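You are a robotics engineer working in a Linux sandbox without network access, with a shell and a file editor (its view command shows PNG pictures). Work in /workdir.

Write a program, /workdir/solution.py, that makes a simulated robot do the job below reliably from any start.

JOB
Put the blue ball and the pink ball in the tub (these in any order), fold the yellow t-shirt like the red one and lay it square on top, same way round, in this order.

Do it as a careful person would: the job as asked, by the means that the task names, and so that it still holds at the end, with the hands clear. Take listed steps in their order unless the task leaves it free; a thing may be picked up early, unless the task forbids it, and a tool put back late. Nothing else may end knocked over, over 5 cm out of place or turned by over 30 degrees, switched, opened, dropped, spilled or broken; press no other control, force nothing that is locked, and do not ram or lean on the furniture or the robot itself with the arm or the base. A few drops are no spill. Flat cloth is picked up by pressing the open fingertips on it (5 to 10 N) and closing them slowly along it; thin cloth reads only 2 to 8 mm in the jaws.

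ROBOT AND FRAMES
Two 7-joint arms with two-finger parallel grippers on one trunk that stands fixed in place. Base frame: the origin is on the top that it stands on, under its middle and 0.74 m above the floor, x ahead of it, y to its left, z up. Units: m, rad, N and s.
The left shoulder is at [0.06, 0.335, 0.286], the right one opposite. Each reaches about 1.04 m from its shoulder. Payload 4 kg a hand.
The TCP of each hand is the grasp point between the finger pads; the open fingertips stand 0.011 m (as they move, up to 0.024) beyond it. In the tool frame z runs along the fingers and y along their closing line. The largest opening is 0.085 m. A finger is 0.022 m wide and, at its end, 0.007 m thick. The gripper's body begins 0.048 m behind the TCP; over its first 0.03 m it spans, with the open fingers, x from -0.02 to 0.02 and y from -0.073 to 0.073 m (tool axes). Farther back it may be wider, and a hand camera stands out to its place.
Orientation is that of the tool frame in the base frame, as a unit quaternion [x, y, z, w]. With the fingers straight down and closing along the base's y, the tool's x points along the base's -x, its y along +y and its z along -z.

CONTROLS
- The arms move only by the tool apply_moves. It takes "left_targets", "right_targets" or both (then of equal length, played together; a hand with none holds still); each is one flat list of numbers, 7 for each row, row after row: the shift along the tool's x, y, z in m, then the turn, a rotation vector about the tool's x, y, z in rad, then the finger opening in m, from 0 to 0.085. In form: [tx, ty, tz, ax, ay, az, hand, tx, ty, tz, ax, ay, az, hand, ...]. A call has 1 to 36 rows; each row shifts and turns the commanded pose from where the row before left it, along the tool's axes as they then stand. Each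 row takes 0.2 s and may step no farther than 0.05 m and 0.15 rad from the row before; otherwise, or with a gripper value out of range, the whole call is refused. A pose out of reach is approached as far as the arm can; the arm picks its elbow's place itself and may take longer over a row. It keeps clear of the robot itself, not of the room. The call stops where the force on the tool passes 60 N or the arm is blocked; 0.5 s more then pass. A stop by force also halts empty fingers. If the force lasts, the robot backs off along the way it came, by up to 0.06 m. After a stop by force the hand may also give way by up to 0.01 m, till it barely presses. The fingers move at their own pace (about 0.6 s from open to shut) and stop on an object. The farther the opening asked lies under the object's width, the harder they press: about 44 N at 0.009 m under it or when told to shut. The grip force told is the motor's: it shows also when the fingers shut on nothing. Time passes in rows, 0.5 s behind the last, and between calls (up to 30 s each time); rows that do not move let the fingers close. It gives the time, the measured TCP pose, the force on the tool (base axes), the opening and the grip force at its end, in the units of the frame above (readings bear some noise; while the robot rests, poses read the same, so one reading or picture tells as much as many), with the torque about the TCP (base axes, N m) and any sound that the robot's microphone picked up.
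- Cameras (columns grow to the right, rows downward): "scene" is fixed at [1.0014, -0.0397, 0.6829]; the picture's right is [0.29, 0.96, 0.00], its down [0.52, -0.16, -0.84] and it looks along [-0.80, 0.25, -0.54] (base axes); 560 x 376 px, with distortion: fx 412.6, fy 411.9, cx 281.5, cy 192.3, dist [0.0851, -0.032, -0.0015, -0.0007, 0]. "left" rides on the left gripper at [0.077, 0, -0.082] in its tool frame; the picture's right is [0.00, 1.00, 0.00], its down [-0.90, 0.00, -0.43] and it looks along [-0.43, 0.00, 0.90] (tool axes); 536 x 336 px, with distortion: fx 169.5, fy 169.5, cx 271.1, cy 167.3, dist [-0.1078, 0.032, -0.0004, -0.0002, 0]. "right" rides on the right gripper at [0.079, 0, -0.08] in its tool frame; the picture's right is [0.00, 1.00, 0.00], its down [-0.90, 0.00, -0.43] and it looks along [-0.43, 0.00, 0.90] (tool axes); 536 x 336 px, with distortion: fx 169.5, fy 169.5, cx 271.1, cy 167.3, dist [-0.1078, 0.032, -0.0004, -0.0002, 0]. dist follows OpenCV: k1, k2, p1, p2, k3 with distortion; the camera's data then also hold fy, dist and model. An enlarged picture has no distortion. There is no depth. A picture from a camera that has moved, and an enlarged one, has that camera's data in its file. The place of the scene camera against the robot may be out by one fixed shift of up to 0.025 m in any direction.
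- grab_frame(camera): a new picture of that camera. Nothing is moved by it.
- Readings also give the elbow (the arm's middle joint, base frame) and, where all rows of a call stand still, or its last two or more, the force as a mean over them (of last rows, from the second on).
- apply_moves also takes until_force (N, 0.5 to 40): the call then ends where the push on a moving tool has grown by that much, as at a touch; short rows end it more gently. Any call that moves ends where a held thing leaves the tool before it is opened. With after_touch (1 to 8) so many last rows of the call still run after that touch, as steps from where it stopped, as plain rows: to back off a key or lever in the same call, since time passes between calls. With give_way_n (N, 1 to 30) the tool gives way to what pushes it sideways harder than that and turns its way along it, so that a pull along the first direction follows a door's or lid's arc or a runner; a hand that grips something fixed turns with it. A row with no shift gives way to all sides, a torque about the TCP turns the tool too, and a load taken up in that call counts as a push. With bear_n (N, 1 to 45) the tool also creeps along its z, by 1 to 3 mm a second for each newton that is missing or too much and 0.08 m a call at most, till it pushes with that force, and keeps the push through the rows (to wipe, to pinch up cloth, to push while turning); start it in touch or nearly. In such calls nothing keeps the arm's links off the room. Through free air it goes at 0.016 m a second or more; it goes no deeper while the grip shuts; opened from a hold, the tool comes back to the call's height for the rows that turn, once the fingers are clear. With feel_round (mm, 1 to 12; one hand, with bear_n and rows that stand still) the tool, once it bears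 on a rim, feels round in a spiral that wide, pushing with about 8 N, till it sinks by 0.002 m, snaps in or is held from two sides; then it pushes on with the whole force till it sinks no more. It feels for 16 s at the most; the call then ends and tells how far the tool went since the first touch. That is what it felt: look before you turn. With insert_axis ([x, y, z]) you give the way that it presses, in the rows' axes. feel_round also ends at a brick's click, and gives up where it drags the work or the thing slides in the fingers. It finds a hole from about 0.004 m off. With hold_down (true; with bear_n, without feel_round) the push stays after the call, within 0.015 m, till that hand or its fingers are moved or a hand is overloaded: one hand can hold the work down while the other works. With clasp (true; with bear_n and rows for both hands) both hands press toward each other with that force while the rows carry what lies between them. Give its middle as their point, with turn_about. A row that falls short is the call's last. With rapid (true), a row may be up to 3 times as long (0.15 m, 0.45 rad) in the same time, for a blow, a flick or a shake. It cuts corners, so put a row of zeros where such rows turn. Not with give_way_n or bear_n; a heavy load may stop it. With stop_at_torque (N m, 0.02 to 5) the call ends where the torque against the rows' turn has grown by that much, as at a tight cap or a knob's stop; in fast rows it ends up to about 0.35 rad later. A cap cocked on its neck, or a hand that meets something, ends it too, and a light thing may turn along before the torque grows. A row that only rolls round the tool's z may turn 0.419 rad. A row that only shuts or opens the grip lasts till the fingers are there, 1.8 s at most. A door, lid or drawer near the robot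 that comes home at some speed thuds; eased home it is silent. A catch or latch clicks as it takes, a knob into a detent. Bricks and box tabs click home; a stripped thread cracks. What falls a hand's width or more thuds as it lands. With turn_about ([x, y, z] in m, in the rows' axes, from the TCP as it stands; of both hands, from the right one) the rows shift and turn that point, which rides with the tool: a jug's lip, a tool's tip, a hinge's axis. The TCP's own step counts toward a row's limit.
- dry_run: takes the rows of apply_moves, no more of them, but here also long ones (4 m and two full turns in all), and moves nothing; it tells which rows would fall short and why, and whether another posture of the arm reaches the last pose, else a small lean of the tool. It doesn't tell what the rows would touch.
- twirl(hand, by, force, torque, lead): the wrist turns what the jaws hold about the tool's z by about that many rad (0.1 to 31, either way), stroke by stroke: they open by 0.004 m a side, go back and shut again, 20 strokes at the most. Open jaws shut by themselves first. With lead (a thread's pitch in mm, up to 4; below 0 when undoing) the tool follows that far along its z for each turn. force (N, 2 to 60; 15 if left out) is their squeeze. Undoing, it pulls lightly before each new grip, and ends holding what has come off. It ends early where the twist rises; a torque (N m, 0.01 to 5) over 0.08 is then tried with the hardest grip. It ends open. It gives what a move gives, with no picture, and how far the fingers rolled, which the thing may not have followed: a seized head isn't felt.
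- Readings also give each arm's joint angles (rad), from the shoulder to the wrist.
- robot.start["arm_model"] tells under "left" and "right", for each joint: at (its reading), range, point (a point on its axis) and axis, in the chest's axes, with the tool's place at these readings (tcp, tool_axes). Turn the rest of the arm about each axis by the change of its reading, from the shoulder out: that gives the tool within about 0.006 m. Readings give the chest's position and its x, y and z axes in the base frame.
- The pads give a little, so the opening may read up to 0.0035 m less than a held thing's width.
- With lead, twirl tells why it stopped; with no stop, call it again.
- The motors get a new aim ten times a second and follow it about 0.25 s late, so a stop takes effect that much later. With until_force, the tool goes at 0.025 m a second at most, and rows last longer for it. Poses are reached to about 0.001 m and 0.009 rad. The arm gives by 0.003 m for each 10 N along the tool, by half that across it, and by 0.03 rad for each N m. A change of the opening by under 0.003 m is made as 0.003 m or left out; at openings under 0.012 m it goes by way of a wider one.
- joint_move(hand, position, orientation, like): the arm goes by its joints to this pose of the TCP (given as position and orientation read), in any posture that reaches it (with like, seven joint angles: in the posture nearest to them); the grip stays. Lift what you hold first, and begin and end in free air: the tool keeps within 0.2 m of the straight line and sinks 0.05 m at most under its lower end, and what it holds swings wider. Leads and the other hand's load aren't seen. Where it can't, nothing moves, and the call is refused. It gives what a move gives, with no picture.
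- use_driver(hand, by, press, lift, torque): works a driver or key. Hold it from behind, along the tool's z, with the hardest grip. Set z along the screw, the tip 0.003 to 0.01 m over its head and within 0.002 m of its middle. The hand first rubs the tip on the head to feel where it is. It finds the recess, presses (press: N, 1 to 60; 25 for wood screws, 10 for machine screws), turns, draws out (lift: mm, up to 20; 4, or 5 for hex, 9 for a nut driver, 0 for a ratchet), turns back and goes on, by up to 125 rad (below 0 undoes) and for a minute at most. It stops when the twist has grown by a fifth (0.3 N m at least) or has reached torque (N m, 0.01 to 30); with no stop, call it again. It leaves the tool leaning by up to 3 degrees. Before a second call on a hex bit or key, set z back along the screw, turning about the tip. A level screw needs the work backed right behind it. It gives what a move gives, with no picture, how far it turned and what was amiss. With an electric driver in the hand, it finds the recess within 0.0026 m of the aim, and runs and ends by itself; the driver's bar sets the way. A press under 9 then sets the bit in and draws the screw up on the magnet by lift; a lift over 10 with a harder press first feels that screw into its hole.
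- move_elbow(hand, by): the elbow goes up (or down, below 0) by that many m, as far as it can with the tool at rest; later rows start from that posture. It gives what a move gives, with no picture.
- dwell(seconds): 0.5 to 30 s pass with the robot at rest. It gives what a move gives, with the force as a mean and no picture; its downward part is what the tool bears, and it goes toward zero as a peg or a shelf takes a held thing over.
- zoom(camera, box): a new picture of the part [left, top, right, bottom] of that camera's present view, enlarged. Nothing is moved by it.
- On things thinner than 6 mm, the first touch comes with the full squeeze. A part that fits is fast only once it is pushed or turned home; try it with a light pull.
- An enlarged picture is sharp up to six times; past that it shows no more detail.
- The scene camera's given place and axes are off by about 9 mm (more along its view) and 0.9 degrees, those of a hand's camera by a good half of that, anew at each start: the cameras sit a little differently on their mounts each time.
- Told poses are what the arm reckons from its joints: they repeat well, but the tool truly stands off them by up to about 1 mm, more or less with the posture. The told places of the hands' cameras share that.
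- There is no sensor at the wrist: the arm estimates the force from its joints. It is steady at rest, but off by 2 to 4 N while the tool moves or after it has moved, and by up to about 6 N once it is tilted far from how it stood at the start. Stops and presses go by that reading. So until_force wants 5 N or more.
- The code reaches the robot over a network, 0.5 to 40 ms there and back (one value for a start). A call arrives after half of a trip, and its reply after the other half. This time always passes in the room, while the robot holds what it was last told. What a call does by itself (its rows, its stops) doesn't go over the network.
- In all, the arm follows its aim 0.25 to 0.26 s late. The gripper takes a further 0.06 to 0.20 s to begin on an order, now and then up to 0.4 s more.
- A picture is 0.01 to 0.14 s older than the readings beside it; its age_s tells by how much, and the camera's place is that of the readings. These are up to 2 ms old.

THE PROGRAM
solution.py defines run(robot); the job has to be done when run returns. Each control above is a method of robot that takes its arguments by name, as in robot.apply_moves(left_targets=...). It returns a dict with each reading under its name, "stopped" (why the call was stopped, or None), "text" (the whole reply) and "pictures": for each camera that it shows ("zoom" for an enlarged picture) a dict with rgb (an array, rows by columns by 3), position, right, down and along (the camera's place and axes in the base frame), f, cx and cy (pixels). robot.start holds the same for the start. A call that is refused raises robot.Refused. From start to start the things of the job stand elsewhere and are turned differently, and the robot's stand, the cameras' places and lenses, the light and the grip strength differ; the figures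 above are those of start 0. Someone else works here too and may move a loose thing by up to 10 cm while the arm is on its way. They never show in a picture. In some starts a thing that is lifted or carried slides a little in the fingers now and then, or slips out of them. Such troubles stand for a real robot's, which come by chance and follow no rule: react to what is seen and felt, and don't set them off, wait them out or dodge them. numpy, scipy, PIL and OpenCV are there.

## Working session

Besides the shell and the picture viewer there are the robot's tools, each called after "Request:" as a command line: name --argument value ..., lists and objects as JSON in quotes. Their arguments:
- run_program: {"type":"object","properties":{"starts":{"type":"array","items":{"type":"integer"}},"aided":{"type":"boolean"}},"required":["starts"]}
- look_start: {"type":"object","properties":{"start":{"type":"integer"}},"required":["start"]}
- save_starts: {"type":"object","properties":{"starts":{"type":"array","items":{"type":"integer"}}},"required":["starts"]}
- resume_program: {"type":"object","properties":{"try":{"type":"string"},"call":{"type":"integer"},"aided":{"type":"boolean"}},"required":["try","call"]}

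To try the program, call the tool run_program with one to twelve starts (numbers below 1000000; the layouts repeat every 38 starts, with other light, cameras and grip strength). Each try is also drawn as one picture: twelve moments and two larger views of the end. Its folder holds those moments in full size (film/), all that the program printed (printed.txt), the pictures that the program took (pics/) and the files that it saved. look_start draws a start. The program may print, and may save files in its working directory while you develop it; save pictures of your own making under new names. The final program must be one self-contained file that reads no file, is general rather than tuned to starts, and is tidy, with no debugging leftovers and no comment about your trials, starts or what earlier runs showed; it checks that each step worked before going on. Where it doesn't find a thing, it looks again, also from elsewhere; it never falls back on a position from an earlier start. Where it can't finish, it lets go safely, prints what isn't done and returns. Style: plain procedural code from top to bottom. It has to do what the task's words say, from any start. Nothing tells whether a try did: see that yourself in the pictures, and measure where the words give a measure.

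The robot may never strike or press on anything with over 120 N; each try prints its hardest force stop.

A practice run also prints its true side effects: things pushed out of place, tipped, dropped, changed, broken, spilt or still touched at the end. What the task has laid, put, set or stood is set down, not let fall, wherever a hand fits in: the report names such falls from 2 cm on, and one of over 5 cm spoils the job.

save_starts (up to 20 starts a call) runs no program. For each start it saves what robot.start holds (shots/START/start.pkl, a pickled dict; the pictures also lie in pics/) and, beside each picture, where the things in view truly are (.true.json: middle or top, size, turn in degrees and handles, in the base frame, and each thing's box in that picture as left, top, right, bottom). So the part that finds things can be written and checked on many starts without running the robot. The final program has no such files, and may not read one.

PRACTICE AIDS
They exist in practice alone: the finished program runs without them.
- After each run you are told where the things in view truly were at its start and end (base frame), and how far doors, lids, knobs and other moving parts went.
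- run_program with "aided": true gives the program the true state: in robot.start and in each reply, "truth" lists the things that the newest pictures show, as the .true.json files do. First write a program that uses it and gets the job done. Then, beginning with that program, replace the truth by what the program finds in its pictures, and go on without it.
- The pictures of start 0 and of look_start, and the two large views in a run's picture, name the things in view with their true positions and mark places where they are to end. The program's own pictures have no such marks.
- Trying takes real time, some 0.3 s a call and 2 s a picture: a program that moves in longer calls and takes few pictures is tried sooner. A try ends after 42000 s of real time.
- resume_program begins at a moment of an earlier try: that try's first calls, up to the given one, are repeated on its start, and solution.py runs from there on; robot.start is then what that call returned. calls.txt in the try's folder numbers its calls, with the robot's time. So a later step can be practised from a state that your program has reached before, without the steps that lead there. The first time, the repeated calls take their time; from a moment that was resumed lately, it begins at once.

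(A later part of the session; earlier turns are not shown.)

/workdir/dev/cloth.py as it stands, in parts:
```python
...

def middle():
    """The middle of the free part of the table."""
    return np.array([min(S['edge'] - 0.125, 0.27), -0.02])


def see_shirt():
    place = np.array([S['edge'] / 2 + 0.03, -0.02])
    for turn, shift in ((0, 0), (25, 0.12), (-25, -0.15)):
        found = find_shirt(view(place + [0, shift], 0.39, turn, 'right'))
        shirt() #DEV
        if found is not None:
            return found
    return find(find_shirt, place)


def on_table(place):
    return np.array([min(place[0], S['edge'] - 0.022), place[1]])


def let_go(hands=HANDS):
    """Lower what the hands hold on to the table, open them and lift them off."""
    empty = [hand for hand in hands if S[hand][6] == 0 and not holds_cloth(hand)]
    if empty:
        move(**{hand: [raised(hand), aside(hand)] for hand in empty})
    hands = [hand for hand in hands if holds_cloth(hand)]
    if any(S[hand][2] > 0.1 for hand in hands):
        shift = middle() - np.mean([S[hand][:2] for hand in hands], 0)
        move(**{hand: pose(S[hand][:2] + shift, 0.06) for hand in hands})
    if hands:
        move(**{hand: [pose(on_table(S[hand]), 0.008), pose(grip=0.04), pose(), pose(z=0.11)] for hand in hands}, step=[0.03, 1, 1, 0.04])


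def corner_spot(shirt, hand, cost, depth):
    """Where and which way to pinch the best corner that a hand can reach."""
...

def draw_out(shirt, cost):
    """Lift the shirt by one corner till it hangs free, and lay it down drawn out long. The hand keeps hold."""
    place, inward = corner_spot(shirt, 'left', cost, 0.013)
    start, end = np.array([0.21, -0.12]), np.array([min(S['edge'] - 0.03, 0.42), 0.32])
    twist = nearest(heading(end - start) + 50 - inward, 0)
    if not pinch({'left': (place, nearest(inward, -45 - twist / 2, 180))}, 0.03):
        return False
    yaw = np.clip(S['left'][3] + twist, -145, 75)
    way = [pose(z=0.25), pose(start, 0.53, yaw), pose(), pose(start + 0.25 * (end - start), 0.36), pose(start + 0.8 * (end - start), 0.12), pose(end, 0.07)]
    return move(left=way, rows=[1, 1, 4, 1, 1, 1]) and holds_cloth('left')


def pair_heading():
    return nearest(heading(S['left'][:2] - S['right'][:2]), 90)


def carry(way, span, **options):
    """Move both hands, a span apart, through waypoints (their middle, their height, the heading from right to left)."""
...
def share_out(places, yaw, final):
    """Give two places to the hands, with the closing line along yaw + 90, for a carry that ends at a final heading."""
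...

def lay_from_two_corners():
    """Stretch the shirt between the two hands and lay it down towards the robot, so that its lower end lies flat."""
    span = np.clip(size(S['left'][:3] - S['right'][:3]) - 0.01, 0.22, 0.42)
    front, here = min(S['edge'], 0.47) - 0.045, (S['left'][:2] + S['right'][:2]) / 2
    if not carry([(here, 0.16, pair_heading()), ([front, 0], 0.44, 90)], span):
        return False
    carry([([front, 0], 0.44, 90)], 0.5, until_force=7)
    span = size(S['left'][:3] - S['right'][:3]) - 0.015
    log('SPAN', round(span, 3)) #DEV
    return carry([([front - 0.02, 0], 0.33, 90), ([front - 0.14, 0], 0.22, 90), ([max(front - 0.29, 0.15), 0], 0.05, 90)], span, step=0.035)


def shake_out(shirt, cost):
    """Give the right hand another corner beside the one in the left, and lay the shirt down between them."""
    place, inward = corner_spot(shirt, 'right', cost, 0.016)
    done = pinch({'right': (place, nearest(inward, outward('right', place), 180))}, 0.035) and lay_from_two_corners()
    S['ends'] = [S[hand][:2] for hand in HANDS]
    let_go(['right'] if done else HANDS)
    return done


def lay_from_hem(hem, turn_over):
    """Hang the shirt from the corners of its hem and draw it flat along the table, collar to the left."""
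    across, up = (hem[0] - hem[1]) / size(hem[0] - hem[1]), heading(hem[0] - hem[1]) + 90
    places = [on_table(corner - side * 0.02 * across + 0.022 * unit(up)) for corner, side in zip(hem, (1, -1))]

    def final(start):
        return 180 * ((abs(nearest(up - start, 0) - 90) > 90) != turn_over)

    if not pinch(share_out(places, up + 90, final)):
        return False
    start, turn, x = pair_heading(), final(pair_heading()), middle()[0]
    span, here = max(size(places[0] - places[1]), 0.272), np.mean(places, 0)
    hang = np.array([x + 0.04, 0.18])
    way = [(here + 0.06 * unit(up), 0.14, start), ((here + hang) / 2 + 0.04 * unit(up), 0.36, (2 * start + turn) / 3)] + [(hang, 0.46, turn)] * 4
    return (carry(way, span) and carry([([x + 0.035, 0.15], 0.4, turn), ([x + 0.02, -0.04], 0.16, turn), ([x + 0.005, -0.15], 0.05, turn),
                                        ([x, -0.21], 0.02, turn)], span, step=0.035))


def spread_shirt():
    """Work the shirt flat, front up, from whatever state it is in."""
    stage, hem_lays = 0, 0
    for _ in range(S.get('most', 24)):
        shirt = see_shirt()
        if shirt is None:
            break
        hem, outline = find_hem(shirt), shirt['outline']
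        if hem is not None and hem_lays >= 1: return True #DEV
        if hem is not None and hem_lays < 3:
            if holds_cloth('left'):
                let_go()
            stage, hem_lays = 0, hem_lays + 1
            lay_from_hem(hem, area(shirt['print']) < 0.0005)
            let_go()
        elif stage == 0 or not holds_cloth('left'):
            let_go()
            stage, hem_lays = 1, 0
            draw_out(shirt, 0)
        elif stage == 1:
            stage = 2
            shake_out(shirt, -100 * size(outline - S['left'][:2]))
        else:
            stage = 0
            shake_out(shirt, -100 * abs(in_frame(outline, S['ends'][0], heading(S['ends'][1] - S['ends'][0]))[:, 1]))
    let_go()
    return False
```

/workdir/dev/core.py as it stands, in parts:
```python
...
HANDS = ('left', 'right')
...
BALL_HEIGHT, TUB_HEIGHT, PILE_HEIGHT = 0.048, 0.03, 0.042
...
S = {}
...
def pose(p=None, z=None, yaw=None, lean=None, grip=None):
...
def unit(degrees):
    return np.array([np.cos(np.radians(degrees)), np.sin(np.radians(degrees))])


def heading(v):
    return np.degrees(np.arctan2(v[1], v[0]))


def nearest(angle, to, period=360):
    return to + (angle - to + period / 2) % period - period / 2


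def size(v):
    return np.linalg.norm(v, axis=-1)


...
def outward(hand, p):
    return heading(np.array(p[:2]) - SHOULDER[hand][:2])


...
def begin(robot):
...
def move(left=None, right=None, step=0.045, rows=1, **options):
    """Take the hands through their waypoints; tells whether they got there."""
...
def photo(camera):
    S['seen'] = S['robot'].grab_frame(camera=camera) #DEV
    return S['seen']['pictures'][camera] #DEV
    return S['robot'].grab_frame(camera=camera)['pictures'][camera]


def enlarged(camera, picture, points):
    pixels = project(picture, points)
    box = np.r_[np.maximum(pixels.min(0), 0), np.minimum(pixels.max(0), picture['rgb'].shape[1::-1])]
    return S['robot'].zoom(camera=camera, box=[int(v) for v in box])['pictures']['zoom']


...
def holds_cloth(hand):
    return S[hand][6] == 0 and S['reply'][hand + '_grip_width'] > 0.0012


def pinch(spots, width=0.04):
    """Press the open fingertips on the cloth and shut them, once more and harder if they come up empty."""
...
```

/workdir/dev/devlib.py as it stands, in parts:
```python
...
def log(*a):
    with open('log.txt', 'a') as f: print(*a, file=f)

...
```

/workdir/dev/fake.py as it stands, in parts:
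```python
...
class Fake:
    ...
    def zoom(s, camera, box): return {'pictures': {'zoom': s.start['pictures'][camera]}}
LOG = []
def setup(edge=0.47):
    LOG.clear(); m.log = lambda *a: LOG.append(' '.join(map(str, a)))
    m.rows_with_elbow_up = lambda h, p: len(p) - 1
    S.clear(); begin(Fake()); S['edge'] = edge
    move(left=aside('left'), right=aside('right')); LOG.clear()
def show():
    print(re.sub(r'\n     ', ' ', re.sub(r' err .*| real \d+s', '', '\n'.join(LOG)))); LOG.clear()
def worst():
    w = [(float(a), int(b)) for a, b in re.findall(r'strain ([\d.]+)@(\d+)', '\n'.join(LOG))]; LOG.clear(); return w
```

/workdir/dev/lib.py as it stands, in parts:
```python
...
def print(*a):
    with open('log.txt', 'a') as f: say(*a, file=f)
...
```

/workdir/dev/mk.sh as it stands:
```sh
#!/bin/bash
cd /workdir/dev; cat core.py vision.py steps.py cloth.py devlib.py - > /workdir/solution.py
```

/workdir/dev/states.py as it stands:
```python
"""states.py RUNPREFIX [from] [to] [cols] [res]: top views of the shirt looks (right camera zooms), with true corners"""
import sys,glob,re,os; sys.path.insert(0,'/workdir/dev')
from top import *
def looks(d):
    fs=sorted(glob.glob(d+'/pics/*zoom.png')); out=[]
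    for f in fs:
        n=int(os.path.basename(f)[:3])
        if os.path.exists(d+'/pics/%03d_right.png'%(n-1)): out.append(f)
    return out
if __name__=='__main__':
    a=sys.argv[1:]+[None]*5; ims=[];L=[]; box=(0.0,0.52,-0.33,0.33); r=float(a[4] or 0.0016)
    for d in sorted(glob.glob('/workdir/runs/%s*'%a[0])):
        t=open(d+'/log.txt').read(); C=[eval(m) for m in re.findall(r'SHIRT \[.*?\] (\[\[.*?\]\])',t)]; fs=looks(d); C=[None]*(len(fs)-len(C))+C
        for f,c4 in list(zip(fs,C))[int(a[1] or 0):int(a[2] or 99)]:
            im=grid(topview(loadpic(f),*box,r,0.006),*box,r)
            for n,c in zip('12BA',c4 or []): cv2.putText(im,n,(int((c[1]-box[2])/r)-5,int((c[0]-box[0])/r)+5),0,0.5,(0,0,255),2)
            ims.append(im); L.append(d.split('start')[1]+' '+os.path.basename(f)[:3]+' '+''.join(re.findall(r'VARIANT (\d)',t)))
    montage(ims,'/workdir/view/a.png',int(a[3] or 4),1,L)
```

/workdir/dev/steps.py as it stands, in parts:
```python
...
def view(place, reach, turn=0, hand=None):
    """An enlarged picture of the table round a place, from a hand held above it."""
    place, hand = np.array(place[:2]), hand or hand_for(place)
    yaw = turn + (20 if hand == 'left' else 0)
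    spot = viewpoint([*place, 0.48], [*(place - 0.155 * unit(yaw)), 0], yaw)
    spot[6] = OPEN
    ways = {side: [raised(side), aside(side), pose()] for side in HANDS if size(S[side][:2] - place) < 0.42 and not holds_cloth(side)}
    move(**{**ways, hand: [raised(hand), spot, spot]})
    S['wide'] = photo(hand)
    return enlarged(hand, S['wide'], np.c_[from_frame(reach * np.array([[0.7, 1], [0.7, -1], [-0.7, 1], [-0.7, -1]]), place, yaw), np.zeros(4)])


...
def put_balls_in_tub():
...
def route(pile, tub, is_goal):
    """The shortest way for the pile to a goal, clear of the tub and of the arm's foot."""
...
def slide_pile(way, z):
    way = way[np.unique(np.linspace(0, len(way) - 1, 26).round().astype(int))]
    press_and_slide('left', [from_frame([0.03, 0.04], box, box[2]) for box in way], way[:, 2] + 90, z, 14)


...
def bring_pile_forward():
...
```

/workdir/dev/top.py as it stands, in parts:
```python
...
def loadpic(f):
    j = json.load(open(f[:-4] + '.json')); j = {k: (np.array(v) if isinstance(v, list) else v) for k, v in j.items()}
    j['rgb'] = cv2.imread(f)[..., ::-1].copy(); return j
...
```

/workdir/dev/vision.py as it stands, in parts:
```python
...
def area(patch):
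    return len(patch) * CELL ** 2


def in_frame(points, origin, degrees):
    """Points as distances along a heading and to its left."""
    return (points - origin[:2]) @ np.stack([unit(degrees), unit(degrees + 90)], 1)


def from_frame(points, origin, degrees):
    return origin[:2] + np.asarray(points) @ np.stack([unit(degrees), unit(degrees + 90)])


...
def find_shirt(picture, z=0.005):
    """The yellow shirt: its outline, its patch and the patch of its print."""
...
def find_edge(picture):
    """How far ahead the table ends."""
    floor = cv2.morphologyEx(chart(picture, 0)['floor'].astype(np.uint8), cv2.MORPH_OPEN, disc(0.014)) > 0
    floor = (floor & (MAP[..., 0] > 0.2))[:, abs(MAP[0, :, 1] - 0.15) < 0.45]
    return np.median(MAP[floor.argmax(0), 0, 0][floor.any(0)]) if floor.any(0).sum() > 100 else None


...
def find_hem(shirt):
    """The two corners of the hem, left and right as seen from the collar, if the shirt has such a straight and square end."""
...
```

```bash
cd /workdir/dev; python3 - <<'E'
s=open('cloth.py').read()
s=s[:s.index('def spread_shirt')]
a=s.index('def middle'); b=s.index('def on_table')
s=s[:a]+'''def middle():
    """The middle of the free part of the table."""
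    return np.array([min(S['edge'] - 0.125, 0.28), -0.02])


def see_shirt():
    place, hand = np.array([S['edge'] / 2 + 0.03, -0.02]), 'left' if holds_cloth('right') else 'right'
    for turn, shift in ((0, 0), (25, 0.12), (-25, -0.15)):
        found = find_shirt(view(place + [0, shift], 0.39, turn, hand))
        shirt() #DEV
        if found is not None:
            return found
    return None


'''+s[b:]
a=s.index('def draw_out'); b=s.index('def pair_heading')
s=s[:a]+'''def draw_out(shirt):
    """Lift the shirt by one corner till it hangs free, and lay it down drawn out long. The right hand keeps hold."""
    place, inward = corner_spot(shirt, 'right', 0, 0.013)
    start, end = np.array([0.21, 0.12]), np.array([min(S['edge'] - 0.03, 0.42), -0.32])
    twist = nearest(heading(end - start) + 70 - inward, 0)
    if not pinch({'right': (place, nearest(inward, 45 - twist / 2, 180))}, 0.03):
        return False
    yaw = np.clip(S['right'][3] + twist, -75, 145)
    way = [pose(z=0.25), pose(start, 0.53, yaw), pose(), pose(start + 0.25 * (end - start), 0.36), pose(start + 0.8 * (end - start), 0.12), pose(end, 0.07)]
    return move(right=way, rows=[1, 1, 4, 1, 1, 1]) and holds_cloth('right')


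'''+s[b:]
a=s.index('def lay_from_two_corners'); b=s.index('def lay_from_hem')
s=s[:a]+'''def shake_out(shirt, cost):
    """Give the left hand a corner too, hang the shirt between the hands and lay it down towards the robot."""
    place, inward = corner_spot(shirt, 'left', cost, 0.016)
    done = pinch({'left': (place, nearest(inward, outward('left', place), 180))}, 0.035)
    if done:
        span = np.clip(size(S['left'][:3] - S['right'][:3]), 0.22, 0.39)
        front, here = min(S['edge'], 0.47) - 0.045, (S['left'][:2] + S['right'][:2]) / 2
        way = [([front, 0], 0.44, 90)] * 2 + [([front - 0.02, 0], 0.33, 90), ([front - 0.14, 0], 0.22, 90), ([max(front - 0.29, 0.15), 0], 0.05, 90)]
        done = carry([(here, 0.16, pair_heading())] + way, span + 0.04, step=0.04)
    S['ends'] = [S[hand][:2] for hand in HANDS]
    let_go(['left'] if done else HANDS)


'''+s[b:]
s=s.replace("""    places = [on_table(corner - side * 0.02 * across + 0.022 * unit(up)) for corner, side in zip(hem, (1, -1))]""",
"""    places = [on_table(corner - side * 0.02 * across + (0.01 if turn_over else 0.02) * unit(up)) for corner, side in zip(hem, (1, -1))]""")
s=s.replace("if not pinch(share_out(places, up + 90, final)):","if not pinch(share_out(places, up + 90, final), 0.03 if turn_over else 0.04):")
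s=s.replace("[pose(on_table(S[hand]), 0.008), pose(grip=0.04)","[pose([min(S[hand][0], S['edge'] + 0.01)], 0.008), pose(grip=0.04)")
s+='''def gauge(shirt, stations=12):
    """Measure a shirt that lies with its collar to the left, from the middle of its collar and along its near side."""
    up = 90
    for _ in range(3):
        tips = shirt['outline'][[(shirt['outline'] @ unit(up + turn)).argmax() for turn in (12, -12)]]
        collar = tips.mean(0)
        u, v = in_frame(shirt['patch'], collar, up).T
        length = -np.median([u[abs(v - at) < 0.004].min(initial=0) for at in (-0.05, 0, 0.05)])
        at = np.linspace(0.03 - length, -0.07, 12)
        near, far = np.transpose([[cut.max(initial=0), cut.min(initial=0)] for cut in (v[abs(u - a) < 0.004] for a in at)])
        frame = collar, up
        up += np.clip(np.degrees(np.median((near[3:stations] - near[:stations - 3]) / (at[3] - at[0] + 1e-9))), -15, 15)
    result = {'frame': frame, 'length': length, 'at': at, 'near': near, 'far': far, 'neck': size(tips[0] - tips[1])}
    log('GAUGE', np.round(collar, 3), round(frame[1]), 'len', round(length, 3), 'neck', round(result['neck'], 3), np.round(near * 1000).astype(int), np.round(-far * 1000).astype(int), 'print', area(shirt['print']), np.round(in_frame(shirt['print'], *frame).mean(0), 3) if len(shirt['print']) else None) #DEV
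    return result


def lies_flat(shirt):
    """Whether the shirt lies open and front up, with its collar to the left."""
    if area(shirt['print']) < 0.003:
        return False
    g = gauge(shirt, 7)
    overhang = from_frame(np.c_[g['at'], g['far']], *g['frame'])[:, 0] > S['edge'] - 0.012
    return (0.385 < g['length'] < 0.44 and 0.08 < g['neck'] < 0.135 and abs(g['frame'][1] - 90) < 15
            and abs(in_frame(shirt['print'], *g['frame'])[:, 1].mean()) < 0.03 and g['frame'][0][0] < S['edge'] - 0.09
            and (g['near'] > 0.125).all() and (overhang | (g['far'] < -0.125)).all() and (overhang | (abs(g['near'] - g['far'] - 0.315) < 0.025))[:6].all())


def spread_shirt():
    """Work the shirt flat, front up, from whatever state it is in."""
    stage, hem_lays = 0, 0
    for _ in range(24):
        shirt = see_shirt()
        if shirt is None:
            break
        if not holds_cloth('right') and lies_flat(shirt):
            return shirt
        hem, outline = find_hem(shirt), shirt['outline']
        if hem is not None and hem_lays < 3:
            let_go()
            stage, hem_lays = 0, hem_lays + 1
            lay_from_hem(hem, area(shirt['print']) < 0.0003)
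            let_go()
        elif stage == 0 or not holds_cloth('right'):
            let_go()
            stage, hem_lays = 1, 0
            draw_out(shirt)
        elif stage == 1:
            stage = 2
            shake_out(shirt, -100 * size(outline - S['right'][:2]))
        else:
            stage = 0
            shake_out(shirt, -100 * abs(in_frame(outline, S['ends'][0], heading(S['ends'][1] - S['ends'][0]))[:, 1]))
    let_go()
    return None


# ---------------------------------------------------------------- folding

def tuck(g, at_hem, at_shoulder, side):
    """Lift one side along its fold line, and set it down so that the flap and the sleeve trail in underneath."""
    collar, up = g['frame']
    places = {'left': from_frame([-0.048, at_shoulder], collar, up), 'right': from_frame([0.02 - g['length'], at_hem], collar, up)}
    if not pinch({hand: (place, nearest(up, outward(hand, place), 180)) for hand, place in places.items()}):
        return False
    inward, ways = unit(up - 90 * side), {}
    for hand, apart in zip(HANDS, (0.004, -0.004)):
        start = places[hand] + apart * unit(up)
        ways[hand] = [pose(start + a * inward, z) for a, z in S['tuck']]
    if not move(**ways, step=0.03, rows=[1, 1, 1, 2, 1, 1, 1]) or not all(holds_cloth(hand) for hand in HANDS):
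        return False
    return move(**{hand: [pose(grip=0.025), pose(), pose(S[hand][:2] - 0.035 * inward, 0.014), pose(z=0.1)] for hand in HANDS}, step=[1, 1, 0.02, 0.045])


def fold_sides(shirt, width):
    """Tuck both sides under. Gives the measures of the strip, if it came out straight and of the right width."""
    g = gauge(shirt, 7)
    if not tuck(g, np.median(g['near'][:3]) - 0.16 + width / 2, width / 2, 1) or (shirt := see_shirt()) is None:
        return None
    g = gauge(shirt)
    if not tuck(g, np.median(g['near'][:4]) - width, (np.median(g['near'][-4:]) - 1.5 * width) / 2, -1) or (shirt := see_shirt()) is None:
        return None
    return gauge(shirt)


def lay_on_pile(g, pile):
    """Lift the strip by its middle, so that it hangs folded, and lay it on the pile collar end first."""
    collar, up = g['frame']
    fold, spread = -S['fold'], 0.07
    centre = np.interp(fold, g['at'], (g['near'] + g['far']) / 2)
    if not pinch({hand: (from_frame([fold, centre - side * spread], collar, up), up - 90) for hand, side in zip(HANDS, (1, -1))}, 0.05):
        return False
    here, turn, along = from_frame([fold, centre], collar, up), pile[2] + 90, unit(pile[2])
    span = 2 * spread + 0.004
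    way = [(here, 0.1, pair_heading()), (here + [0.02, 0.03], 0.25, pair_heading()), ([max(pile[0], 0.3), 0.16], 0.31, turn / 2), (pile[:2], 0.31, turn)]
    if not carry(way, span, step=0.04):
        return False
    if not carry([(pile[:2] + a * along, PILE_HEIGHT + z, turn) for a, z in S['lay']], span, step=0.025):
        return False
    return move(**{hand: [pose(grip=0.035), pose(), pose(S[hand][:2] + 0.035 * along, S[hand][2] + 0.01), pose(z=0.16)] for hand in HANDS}, step=[1, 1, 0.02, 0.045])
'''
open('cloth.py','w').write(s)
s=open('steps.py').read()
s=s.replace("yaw = turn + (20 if hand == 'left' else 0)","yaw = turn + (20 if place[1] > 0.4 else 0)")
open('steps.py','w').write(s)
E
cat > /tmp/body.py <<'E'
S0 = dict(tuck=[(0.03, 0.06), (0.09, 0.125), (0.15, 0.14), (0.15, 0.14), (0.06, 0.052), (-0.015, 0.025), (-0.025, 0.012)], fold=0.222,
          lay=[(-0.105, 0.25)] * 4 + [(-0.105, 0.19), (-0.04, 0.135), (0.03, 0.07), (0.085, 0.022)])
def run(robot):
    begin(robot); S.update(S0)
    print('balls', put_balls_in_tub())
    S['edge'] = find_edge(S['wide'])
    s = spread_shirt()
    if s is None: return
    g = fold_sides(s, 0.176)
    if g is None: return
    if not bring_pile_forward(): return
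    print(lay_on_pile(g, S['pile']))
    view(S['pile'], 0.25); shirt()
    enlarged('scene', photo('scene'), [[*S['pile'][:2] + d, z] for d in (-0.15, 0.15) for z in (0, 0.1)])
    way = route(S['pile'], S['tub'], lambda b: size((b[..., :3] - S['home'][:3]) * [1, 1, 0.002]) < 0.012)
    slide_pile(way, PILE_HEIGHT + 0.012)
    view(S['home'], 0.25); shirt()
E
./mk.sh < /tmp/body.py
cat > /tmp/f.py <<'E'
import sys,glob; sys.path.insert(0,'/workdir/dev')
from top import loadpic
from states import looks
from fake import *
for d in sorted(glob.glob('/workdir/runs/027*')):
    setup(0.42 if '26' in d else 0.47); s=find_shirt(loadpic(looks(d)[-1])); print(lies_flat(s)); show()
for E in (0.47,0.37):
    setup(E); S.update(S0)
    s=find_shirt(loadpic(sorted(glob.glob('/workdir/runs/024_start%d/pics/*zoom.png'%(20 if E>0.4 else 5)))[1]))
    view([0.26,-0.02],0.39); draw_out(s); view([0.26,-0.02],0.39,0,'left'); shake_out(s,0); view([0.26,-0.02],0.39,0,'left'); let_go(); print(worst())
setup(); S.update(S0); s=find_shirt(loadpic(looks('/workdir/runs/027_start12')[-1])); view([0.26,-0.02],0.39)
g=gauge(s,7); tuck(g,0.088,0.088,1); view([0.26,-0.02],0.39); tuck(g,-0.088,-0.088,-1);  view([0.26,-0.02],0.39); show()
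for p in ([0.3,0.37,21],[0.24,0.48,34],[0.29,0.34,-2],[0.3,0.47,-4],[0.31,0.38,42]):
    setup(); S.update(S0); view([0.26,-0.02],0.39); view(p[:2],0.36); LOG.clear(); lay_on_pile(g,np.array(p)); view(p[:2],0.25); print(p,worst()) if p[2]!=21 else show()
E
python3 /tmp/f.py | cut -c1-230
```

```text
False
GAUGE [0.303 0.159] 89 len 0.392 neck 0.059 [178 173 171 173 174 174 172 169 177 189 186 176] [136 139 141 141 140 140 140 177 181 181 184 164] print 0.004012 [-0.179  0.017]
False
GAUGE [0.286 0.155] 88 len 0.381 neck 0.104 [164 161 160 161 160 161 160 161 170 175 180 177] [152 155 158 159 160 159 160 199 190 189 192 191] print 0.004064 [-0.185  0.001]
False
GAUGE [0.331 0.159] 86 len 0.39 neck 0.05 [186 184 186 186 186 186 184 182 190 200 213 200] [135 135 133 131 127 123 119 117 115 115 115 111] print 0.004088 [-0.18   0.021]
False
GAUGE [0.332 0.158] 82 len 0.386 neck 0.0 [171 174 176 176 176 173 169 183 199 199 200 139] [143 144 142 138 138 135 131 127 165 160 156 144] print 0.0038239999999999997 [-0.186  0.021]
[(0.0, 0), (0.0, 0), (0.0, 0), (0.0, 0), (0.0, 0), (0.0, 0), (0.0, 0), (0.0, 0), (0.017, 36), (0.017, 36)]
[(0.0, 0), (0.0, 0), (0.0, 12), (0.0, 0), (0.0, 0), (0.0, 0), (0.0, 0), (0.0, 0), (0.015, 36), (0.015, 36)]
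[t=9.6 n=13 strain 0.000@0]  R [0.197, -0.02, 0.366] yaw 0 lean [8.0, 0.0]
GAUGE [0.286 0.155] 88 len 0.381 neck 0.104 [164 161 160 161 160 161 160 161 170 175 180 177] [152 155 158 159 160 159 160 199 190 189 192 191] print 0.004064 [-0.185  0.001]
[t=15.5 n=27 strain 0.000@0]  L [0.196, 0.111, 0.002] yaw -92 lean [0.0, 10.0] R [0.184, -0.202, 0.004] yaw 88 lean [-1.0, -20.0]
[t=20.0 n=20 strain 0.000@8]  L [0.171, 0.116, 0.012] yaw -92 lean [-1.0, 5.0] R [0.158, -0.205, 0.012] yaw 88 lean [-6.0, -19.0]
[t=21.7 n=6 strain 0.000@8]  L [0.136, 0.117, 0.1] yaw -92 lean [-2.0, 6.0] R [0.124, -0.204, 0.1] yaw 88 lean [-7.0, -20.0]
[t=26.6 n=22 strain 0.000@0]  L [0.36, 0.436, 0.286] yaw 0 lean [0.0, 0.0] R [0.197, -0.02, 0.366] yaw 0 lean [8.0, 0.0]
[t=32.1 n=25 strain 0.000@0]  L [0.372, 0.104, 0.0] yaw -92 lean [-0.0, -0.0] R [0.359, -0.209, 0.001] yaw 88 lean [-0.0, -5.0]
[t=36.6 n=20 strain 0.000@0]  L [0.397, 0.107, 0.012] yaw -92 lean [0.0, 0.0] R [0.384, -0.214, 0.012] yaw 88 lean [-0.0, -1.0]
[t=38.3 n=6 strain 0.000@0]  L [0.432, 0.105, 0.1] yaw -92 lean [0.0, 0.0] R [0.419, -0.216, 0.1] yaw 88 lean [-0.0, -1.0]
[t=42.8 n=20 strain 0.000@0]  L [0.36, 0.436, 0.286] yaw 0 lean [0.0, 0.0] R [0.197, -0.02, 0.366] yaw 0 lean [8.0, 0.0]
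[t=17.0 n=19 strain 0.002@9]  L [0.346, -0.07, 0.003] yaw -2 lean [-15.0, 1.0] R [0.206, -0.064, 0.003] yaw -17 lean [14.0, -4.0]
[t=22.9 n=27 strain 0.000@36]  L [0.274, 0.437, 0.31] yaw 111 lean [-10.0, -14.0] R [0.326, 0.303, 0.31] yaw 96 lean [9.0, 17.0]
[t=27.8 n=22 strain 0.000@36]  L [0.354, 0.468, 0.064] yaw 111 lean [1.0, -13.0] R [0.405, 0.333, 0.064] yaw 96 lean [-2.0, 13.0]
[t=29.5 n=6 strain 0.000@11]  L [0.386, 0.48, 0.16] yaw 111 lean [1.0, -11.0] R [0.438, 0.346, 0.16] yaw 96 lean [4.0, 19.0]
[t=34.0 n=20 strain 0.002@9]  L [0.237, 0.37, 0.366] yaw 0 lean [8.0, 0.0] R [0.36, -0.436, 0.286] yaw 0 lean [0.0, 0.0]
[0.24, 0.48, 34] [(0.003, 9), (0.001, 36), (0.001, 11), (0.0, 11), (0.003, 9)]
[0.29, 0.34, -2] [(0.008, 9), (0.0, 36), (0.0, 36), (0.0, 36), (0.008, 9)]
[0.3, 0.47, -4] [(0.0, 36), (0.0, 36), (0.0, 26), (0.0, 11), (0.0, 11)]
[0.31, 0.38, 42] [(0.0, 36), (0.001, 36), (0.0, 36), (0.0, 36), (0.0, 11), (0.0, 11)]
```

```bash
cd /workdir/dev; ls; wc -l *.py; cat mk.sh; cat core.py
```

```text
T.pkl
cloth.py
core.py
devlib.py
edges.py
fake.py
ikm.py
kin.py
last.py
lib.py
lock
mk.sh
montage.py
show.py
showm.py
states.py
steps.py
top.py
tri.py
vision.py
  219 cloth.py
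  318 core.py
   48 devlib.py
   14 edges.py
   33 fake.py
   28 ikm.py
   23 kin.py
    8 last.py
  181 lib.py
   12 montage.py
    9 show.py
   15 showm.py
   18 states.py
  212 steps.py
   25 top.py
   11 tri.py
  139 vision.py
 1313 total
#!/bin/bash
cd /workdir/dev; cat core.py vision.py steps.py cloth.py devlib.py - > /workdir/solution.py
import cv2
import numpy as np
from scipy.ndimage import gaussian_filter1d, grey_erosion
from scipy.optimize import least_squares, minimize
from scipy.spatial.transform import Rotation as Rot

HANDS = ('left', 'right')
SHOULDER = {'left': np.array([0.06, 0.335, 0.286]), 'right': np.array([0.06, -0.335, 0.286])}
UPPER_ARM, FOREARM, HAND, FINGERTIP = 0.421, 0.314, 0.334, 0.024
POLE = np.array([[0, 0, 0.03], [0.03, 0, 0.1]] + [[-0.23 * (z - 0.1), 0, z] for z in np.arange(0.16, 0.9, 0.06)])
OPEN = 0.085
COLUMN = 0.046
BALL_HEIGHT, TUB_HEIGHT, PILE_HEIGHT = 0.048, 0.03, 0.042
DRIFT = 0.14
UP = np.array([0.0, 0.0, 1.0])
S = {}


# ---------------------------------------------------------------- poses
# A pose is [x, y, z of the shut fingertips, yaw of the camera's side, lean along x, lean along y, opening].
# Angles are in degrees. A lean that is left out is chosen; any other value that is left out is kept.

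def pose(p=None, z=None, yaw=None, lean=None, grip=None):
    q = np.full(7, np.nan)
    if p is not None:
        q[:len(p)] = p
    for part, value in ((2, z), (3, yaw), (slice(4, 6), lean), (6, grip)):
        if value is not None:
            q[part] = value
    return q


def unit(degrees):
    return np.array([np.cos(np.radians(degrees)), np.sin(np.radians(degrees))])


def heading(v):
    return np.degrees(np.arctan2(v[1], v[0]))


def nearest(angle, to, period=360):
    return to + (angle - to + period / 2) % period - period / 2


def size(v):
    return np.linalg.norm(v, axis=-1)


def axes(q):
    q = np.asarray(q, float)
    zero = np.zeros_like(q[..., 3])
    lean = Rot.from_rotvec(np.stack([q[..., 5], -q[..., 4], zero], -1), degrees=True)
    yaw = Rot.from_rotvec(np.stack([zero, zero, q[..., 3]], -1), degrees=True)
    return (lean * yaw).as_matrix() * [1, -1, -1]


def measured(hand, yaw_near):
    turn = Rot.from_quat(S['reply'][hand + '_orientation']).as_matrix()
    along = turn[:, 2]
    flat = max(size(along[:2]), 1e-9)
    lean = along[:2] / flat * np.degrees(np.arctan2(flat, -along[2]))
    upright = Rot.from_rotvec([-lean[1], lean[0], 0], degrees=True).apply(turn[:, 0])
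    tip = S['reply'][hand + '_position'] + FINGERTIP * along
    return np.array([*tip, nearest(heading(upright), yaw_near), *lean])


def outward(hand, p):
    return heading(np.array(p[:2]) - SHOULDER[hand][:2])


def raised(hand, z=0.12):
    return pose(z=max(S[hand][2], z))


def aside(hand):
    return pose(SHOULDER[hand] * [1, 1.3, 1] + [0.3, 0, 0], yaw=0, lean=(0, 0), grip=0.04)


def begin(robot):
    robot.start.setdefault('arm_model', pickle.load(open('/workdir/shots/25/start.pkl', 'rb'))['arm_model']) #DEV
    S['robot'], S['reply'], S['model'] = robot, robot.start, robot.start['arm_model']
    for hand in HANDS:
        roll = np.degrees(robot.start[hand + '_joint angles'][6]) * (1 if hand == 'right' else -1)
        width = robot.start[hand + '_grip_width']
        S[hand] = np.r_[measured(hand, outward(hand, robot.start[hand + '_position']) + roll), OPEN if width > 0.08 else 0 if width < 0.03 else width]


# ---------------------------------------------------------------- arms

def arm(hand, q):
    """Points along an arm in the poses q (elbow up), and how far each pose is from being an easy one."""
    turn, top, tip = axes(q), SHOULDER[hand], q[:, :3]
    along = turn[:, :, 2]
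    wrist = tip - HAND * along
    reach = size(wrist - top)[:, None]
    line = (wrist - top) / reach
    lift = UP - line * line[:, 2:]
    part = np.minimum((UPPER_ARM ** 2 - FOREARM ** 2 + reach ** 2) / (2 * reach), UPPER_ARM)
    elbow = top + part * line + np.sqrt(UPPER_ARM ** 2 - part ** 2) * lift / (size(lift)[:, None] + 1e-9)
    forearm = np.einsum('nji,nj->ni', turn, wrist - elbow)
    bend = np.arctan2(size(forearm[:, :2]), forearm[:, 2])
    roll = nearest(heading(forearm.T), q[:, 3] - heading((wrist - top).T))
    camera = tip + turn @ [0.07, 0, -0.105]
    points = [top - z * UP + 0 * tip for z in (0.24, 0.16, 0.08)] + [top + (elbow - top) * k / 5 for k in range(5)]
    points += [elbow + (wrist - elbow) * k / 4 for k in range(4)] + [wrist + along * 0.06 * k for k in range(5)] + [camera]
    points = np.stack(points, 1)
    own = size(points[:, 13:, None] - points[:, None, :5]).min((1, 2))
    pole = size(points[:, 8:, None] - POLE).min((1, 2))
    strain = np.stack([0.275 - reach[:, 0], reach[:, 0] - 0.70, (bend - 1.92) * 0.3, 0.13 - size((wrist - top)[:, :2]),
                       0.105 - own, 0.085 - pole, 0.045 - points[:, 12:, 2].min(1), (abs(roll) - 150) * 0.002, (0.3 - bend) * 0.1,
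                       0.4 * (((top - elbow)[:, :2] * unit(heading(line.T)).T).sum(1) - 0.17)], 1)
    return points, np.maximum(strain, 0)


def strain(paths):
    (left, a), (right, b) = (arm(hand, paths[hand]) for hand in HANDS)
    gap = size(left[:, :, None] - right[:, None]).min(2)
    return np.c_[a, b, np.maximum(0.125 - gap, 0)]


def choose_leans(paths, free):
    """Fill in the free leans: smooth, small, within reach, and clear of the other arm and the pole."""
    leans = np.concatenate([paths[hand][:, 4:6] for hand in HANDS], 1)
    free = np.repeat(np.stack([free[hand] for hand in HANDS], 1), 2, 1)

    def trouble(values):
        paths['left'][:, 4:6], paths['right'][:, 4:6] = values[:, :2], values[:, 2:]
        return ((strain(paths) * 400) ** 2).sum(1)

    def cost(x):
        leans[free] = x
        base = trouble(leans)
        slope = np.stack([(trouble(leans + nudge) - base) / 0.01 for nudge in np.eye(4) * 0.01], 1) + 2 * leans / 40 ** 2
        change = np.diff(leans, axis=0) / 5
        slope[1:] += 2 * change / 5
        slope[:-1] -= 2 * change / 5
        return base.sum() + (change ** 2).sum() + ((leans / 40) ** 2).sum(), slope[free]

    if free.any():
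        leans[free] = minimize(cost, leans[free], jac=True, method='L-BFGS-B', options={'maxiter': 40}).x
    trouble(leans)


def plan(ways, step, rows):
    """Rows of poses for both hands through their waypoints."""
    count = len(next(iter(ways.values())))
    marks, fixed = {}, {}
    for hand in HANDS:
        marks[hand], fixed[hand] = [S[hand]], [True]
        for q in ways.get(hand, [S[hand]] * count):
            marks[hand].append(np.where(np.isnan(q), marks[hand][-1], q))
            fixed[hand].append(not np.isnan(q[4]))
    shifts = np.max([size(np.diff(marks[hand], axis=0)[:, :3]) for hand in HANDS], 0)
    turns = np.max([size(np.diff(marks[hand], axis=0)[:, 3:6]) for hand in HANDS], 0)
    needed = np.maximum(np.ceil(np.maximum(shifts / step, turns / 12) - 1e-6), rows).astype(int)
    at = np.r_[0, np.cumsum(needed)]
    paths, free = {}, {}
    for hand in HANDS:
        paths[hand] = np.stack([np.interp(np.arange(at[-1] + 1), at, column) for column in np.transpose(marks[hand])], 1)
        free[hand] = np.interp(np.arange(at[-1] + 1), at, fixed[hand]) < 1
    choose_leans(paths, free)
    return paths


def rows_of(path):
    turn = axes(path)
    tcp = path[:, :3] - FINGERTIP * turn[:, :, 2]
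    shift = np.einsum('nji,nj->ni', turn[:-1], np.diff(tcp, axis=0))
    twist = Rot.from_matrix(np.einsum('nji,njk->nik', turn[:-1], turn[1:])).as_rotvec()
    return np.c_[shift, twist, np.clip(path[1:, 6], 0, OPEN)]


def tool_from_joints(hand, angles):
    """The tool's place and axes, its Jacobian and the elbow at these joint angles."""
    model = S['model'][hand]
    turn, shift, points, lines = np.eye(3), SHOULDER[hand][2] * UP, [], []
    for point, line, change in zip(np.array(model['point']), np.array(model['axis']), angles - model['at']):
        points.append(turn @ point + shift)
        lines.append(turn @ line)
        turn = turn @ cv2.Rodrigues(line * change)[0]
        shift = points[-1] - turn @ point
    tcp = turn @ model['tcp'] + shift
    return tcp, turn @ np.transpose(model['tool_axes']), np.c_[np.cross(lines, tcp - points), lines].T, points[3]


def elbow_drift(hand, path):
    """How far the elbow will swing aside along a path, as the arm moves its joints no more than it must."""
    angles, elbows = np.array(S['reply'][hand + '_joint angles'], float), []
    for tip, wanted in zip(path[:, :3], axes(path)):
        for part in (0.4, 0.7, 1.0):
            tcp, turn, slope, elbow = tool_from_joints(hand, angles)
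            miss = np.r_[tip - FINGERTIP * wanted[:, 2] - tcp, Rot.from_matrix(wanted @ turn.T).as_rotvec()]
            angles += part * slope.T @ np.linalg.solve(slope @ slope.T + 1e-4 * np.eye(6), miss)
        elbows.append(tool_from_joints(hand, angles)[3])
    return size(elbows - arm(hand, path)[0][:, 8])


def rows_with_elbow_up(hand, path):
    """Lift the elbow back up if it has swung aside; gives the number of rows for which it will stay there."""
    drift = elbow_drift(hand, path)
    if drift.max() > DRIFT and drift[0] > 0.06:
        before = S['reply'] #DEV
        S['reply'] = S['robot'].move_elbow(hand=hand, by=0.1)
        log('   ELBOW', hand, round(drift[0], 2), round(drift.max(), 2), '->', np.round(elbow_drift(hand, path)[[0, -1]], 2), round(S['reply']['time'] - before['time'], 1), 's') #DEV
        drift = elbow_drift(hand, path)
    too_far = drift > max(DRIFT, drift[0] + 0.03)
    return max(too_far.argmax() - 1, 3) if too_far.any() else len(path) - 1


def move(left=None, right=None, step=0.045, rows=1, **options):
    """Take the hands through their waypoints; tells whether they got there."""
    ways = {hand: way if isinstance(way, list) else [way] for hand, way in zip(HANDS, (left, right)) if way is not None}
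    paths = plan(ways, np.array(step), np.array(rows))
    steps = [rows_of(paths[hand]) for hand in ways]
    parts = np.max([np.maximum(size(s[:, :3]) / 0.048, size(s[:, 3:6]) / 0.14) for s in steps], 0)
    at = np.r_[0, np.cumsum(np.maximum(np.ceil(parts), 1))]
    paths = {hand: np.stack([np.interp(np.arange(at[-1] + 1), at, column) for column in paths[hand].T], 1) for hand in ways}
    first, arrived = 0, True
    while arrived and first < at[-1]:
        count = min(rows_with_elbow_up(hand, path[first:first + 37]) for hand, path in paths.items())
        part = {hand: path[first:first + count + 1] for hand, path in paths.items()}
        S['reply'] = S['robot'].apply_moves(**{hand + '_targets': rows_of(path).ravel().tolist() for hand, path in part.items()}, **options)
        note(part) #DEV
        now = {hand: measured(hand, path[-1, 3]) for hand, path in part.items()}
        arrived = not S['reply']['stopped'] and all(size(now[hand][:3] - path[-1, :3]) < 0.015 and size(now[hand][3:] - path[-1, 3:6]) < 6
                                                    for hand, path in part.items())
        for hand, path in part.items():
            S[hand] = path[-1 if arrived else size(path[:, :3] - now[hand][:3]).argmin()].copy()
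            if options or not arrived:
                S[hand][:6] = measured(hand, S[hand][3])
        first += count
    if not arrived: log('   SHORT') #DEV
    return arrived


# ---------------------------------------------------------------- cameras

def project(picture, points):
    d = np.asarray(points, float) - picture['position']
    depth = d @ picture['along']
    x, y = (d @ picture[axis] / np.maximum(depth, 1e-3) for axis in ('right', 'down'))
    if picture.get('dist') is not None:
        k1, k2, p1, p2 = picture['dist'][:4]
        r2 = np.minimum(x * x + y * y, 25)
        s = 1 + k1 * r2 + k2 * r2 * r2
        x, y = x * s + 2 * p1 * x * y + p2 * (r2 + 2 * x * x), y * s + p1 * (r2 + 2 * y * y) + 2 * p2 * x * y
    u = np.where(depth > 1e-3, picture['f'] * x + picture['cx'], -1e4)
    return np.stack([u, picture.get('fy', picture['f']) * y + picture['cy']], -1)


def rays(picture, pixels):
    matrix = np.array([[picture['f'], 0, picture['cx']], [0, picture.get('fy', picture['f']), picture['cy']], [0, 0, 1.0]])
    lens = np.array(picture['dist'] if picture.get('dist') is not None else [0] * 5, float)
    flat = cv2.undistortPointsIter(np.array(pixels, float).reshape(-1, 1, 2), matrix, lens, None, None, (3, 40, 1e-6))[:, 0]
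    d = flat @ [picture['right'], picture['down']] + picture['along']
    return d / size(d)[:, None]


def on_plane(picture, pixels, z):
    d = rays(picture, pixels)
    return picture['position'] + d * ((z - picture['position'][2]) / d[:, 2:])


def viewpoint(place, target, yaw):
    """The pose that puts the hand's camera at a place, looking at a target."""
    way = np.subtract(target, place) / size(np.subtract(target, place))
    lean = least_squares(lambda l: axes([0, 0, 0, yaw, *l]) @ [-0.43, 0, 0.903] - way, [0.0, 0.0]).x
    return pose(place - axes([0, 0, 0, yaw, *lean]) @ [0.078, 0, -0.081 - FINGERTIP], yaw=yaw, lean=lean)


def photo(camera):
    S['seen'] = S['robot'].grab_frame(camera=camera) #DEV
    return S['seen']['pictures'][camera] #DEV
    return S['robot'].grab_frame(camera=camera)['pictures'][camera]


def enlarged(camera, picture, points):
    pixels = project(picture, points)
    box = np.r_[np.maximum(pixels.min(0), 0), np.minimum(pixels.max(0), picture['rgb'].shape[1::-1])]
    return S['robot'].zoom(camera=camera, box=[int(v) for v in box])['pictures']['zoom']


# ---------------------------------------------------------------- pinching cloth

def pinch_poses(spots):
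    """Poses for pinches, given as hand: (place, wished yaw). The tool leans only about its closing line, so both fingertips touch."""
    swing, tilt = (grid.ravel() for grid in np.meshgrid(np.arange(-90, 91, 15.0), np.arange(-30, 46, 5.0)))
    best = {hand: np.r_[spots[hand][0][:2], 0, spots[hand][1], 0, 0, 0] if hand in spots else S[hand] if holds_cloth(hand) else aside(hand)
            for hand in HANDS}
    for hand in list(spots) * 2:
        options = {side: np.tile(best[side], (len(tilt), 1)) for side in HANDS}
        q = options[hand]
        q[:, 2], q[:, 3] = 0.011 * abs(np.sin(np.radians(tilt))), spots[hand][1] + swing
        q[:, 4:6] = (tilt * unit(q[:, 3])).T
        cost = ((strain(options) * 400) ** 2).sum(1) + (tilt / 30) ** 2 + (swing / 45) ** 2
        best[hand] = q[cost.argmin()]
    return {hand: best[hand] for hand in spots}, cost.min()


def holds_cloth(hand):
    return S[hand][6] == 0 and S['reply'][hand + '_grip_width'] > 0.0012


def pinch(spots, width=0.04):
    """Press the open fingertips on the cloth and shut them, once more and harder if they come up empty."""
    poses = pinch_poses(spots)[0]
    for depth in (0.0005, 0.002):
        ways = {hand: [raised(hand)] + [aside(hand)] * 5 for hand in HANDS if not holds_cloth(hand)}
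        for hand, q in poses.items():
            here = dict(p=q[:2], yaw=q[3], lean=q[4:6])
            ways[hand] = [raised(hand, 0.03 if size(S[hand][:2] - q[:2]) < 0.02 else 0.11), pose(q[:2], 0.1, q[3], grip=width),
                          pose(z=q[2] + 0.03, **here), pose(z=q[2] - depth, **here), pose(z=q[2] + 0.001 - depth, grip=0, **here), pose(**here)]
        if not move(**ways, rows=[1, 1, 2, 2, 1, 1]):
            return False
        poses = {hand: q for hand, q in poses.items() if not holds_cloth(hand)}
        if not poses:
            return True
    return False
```

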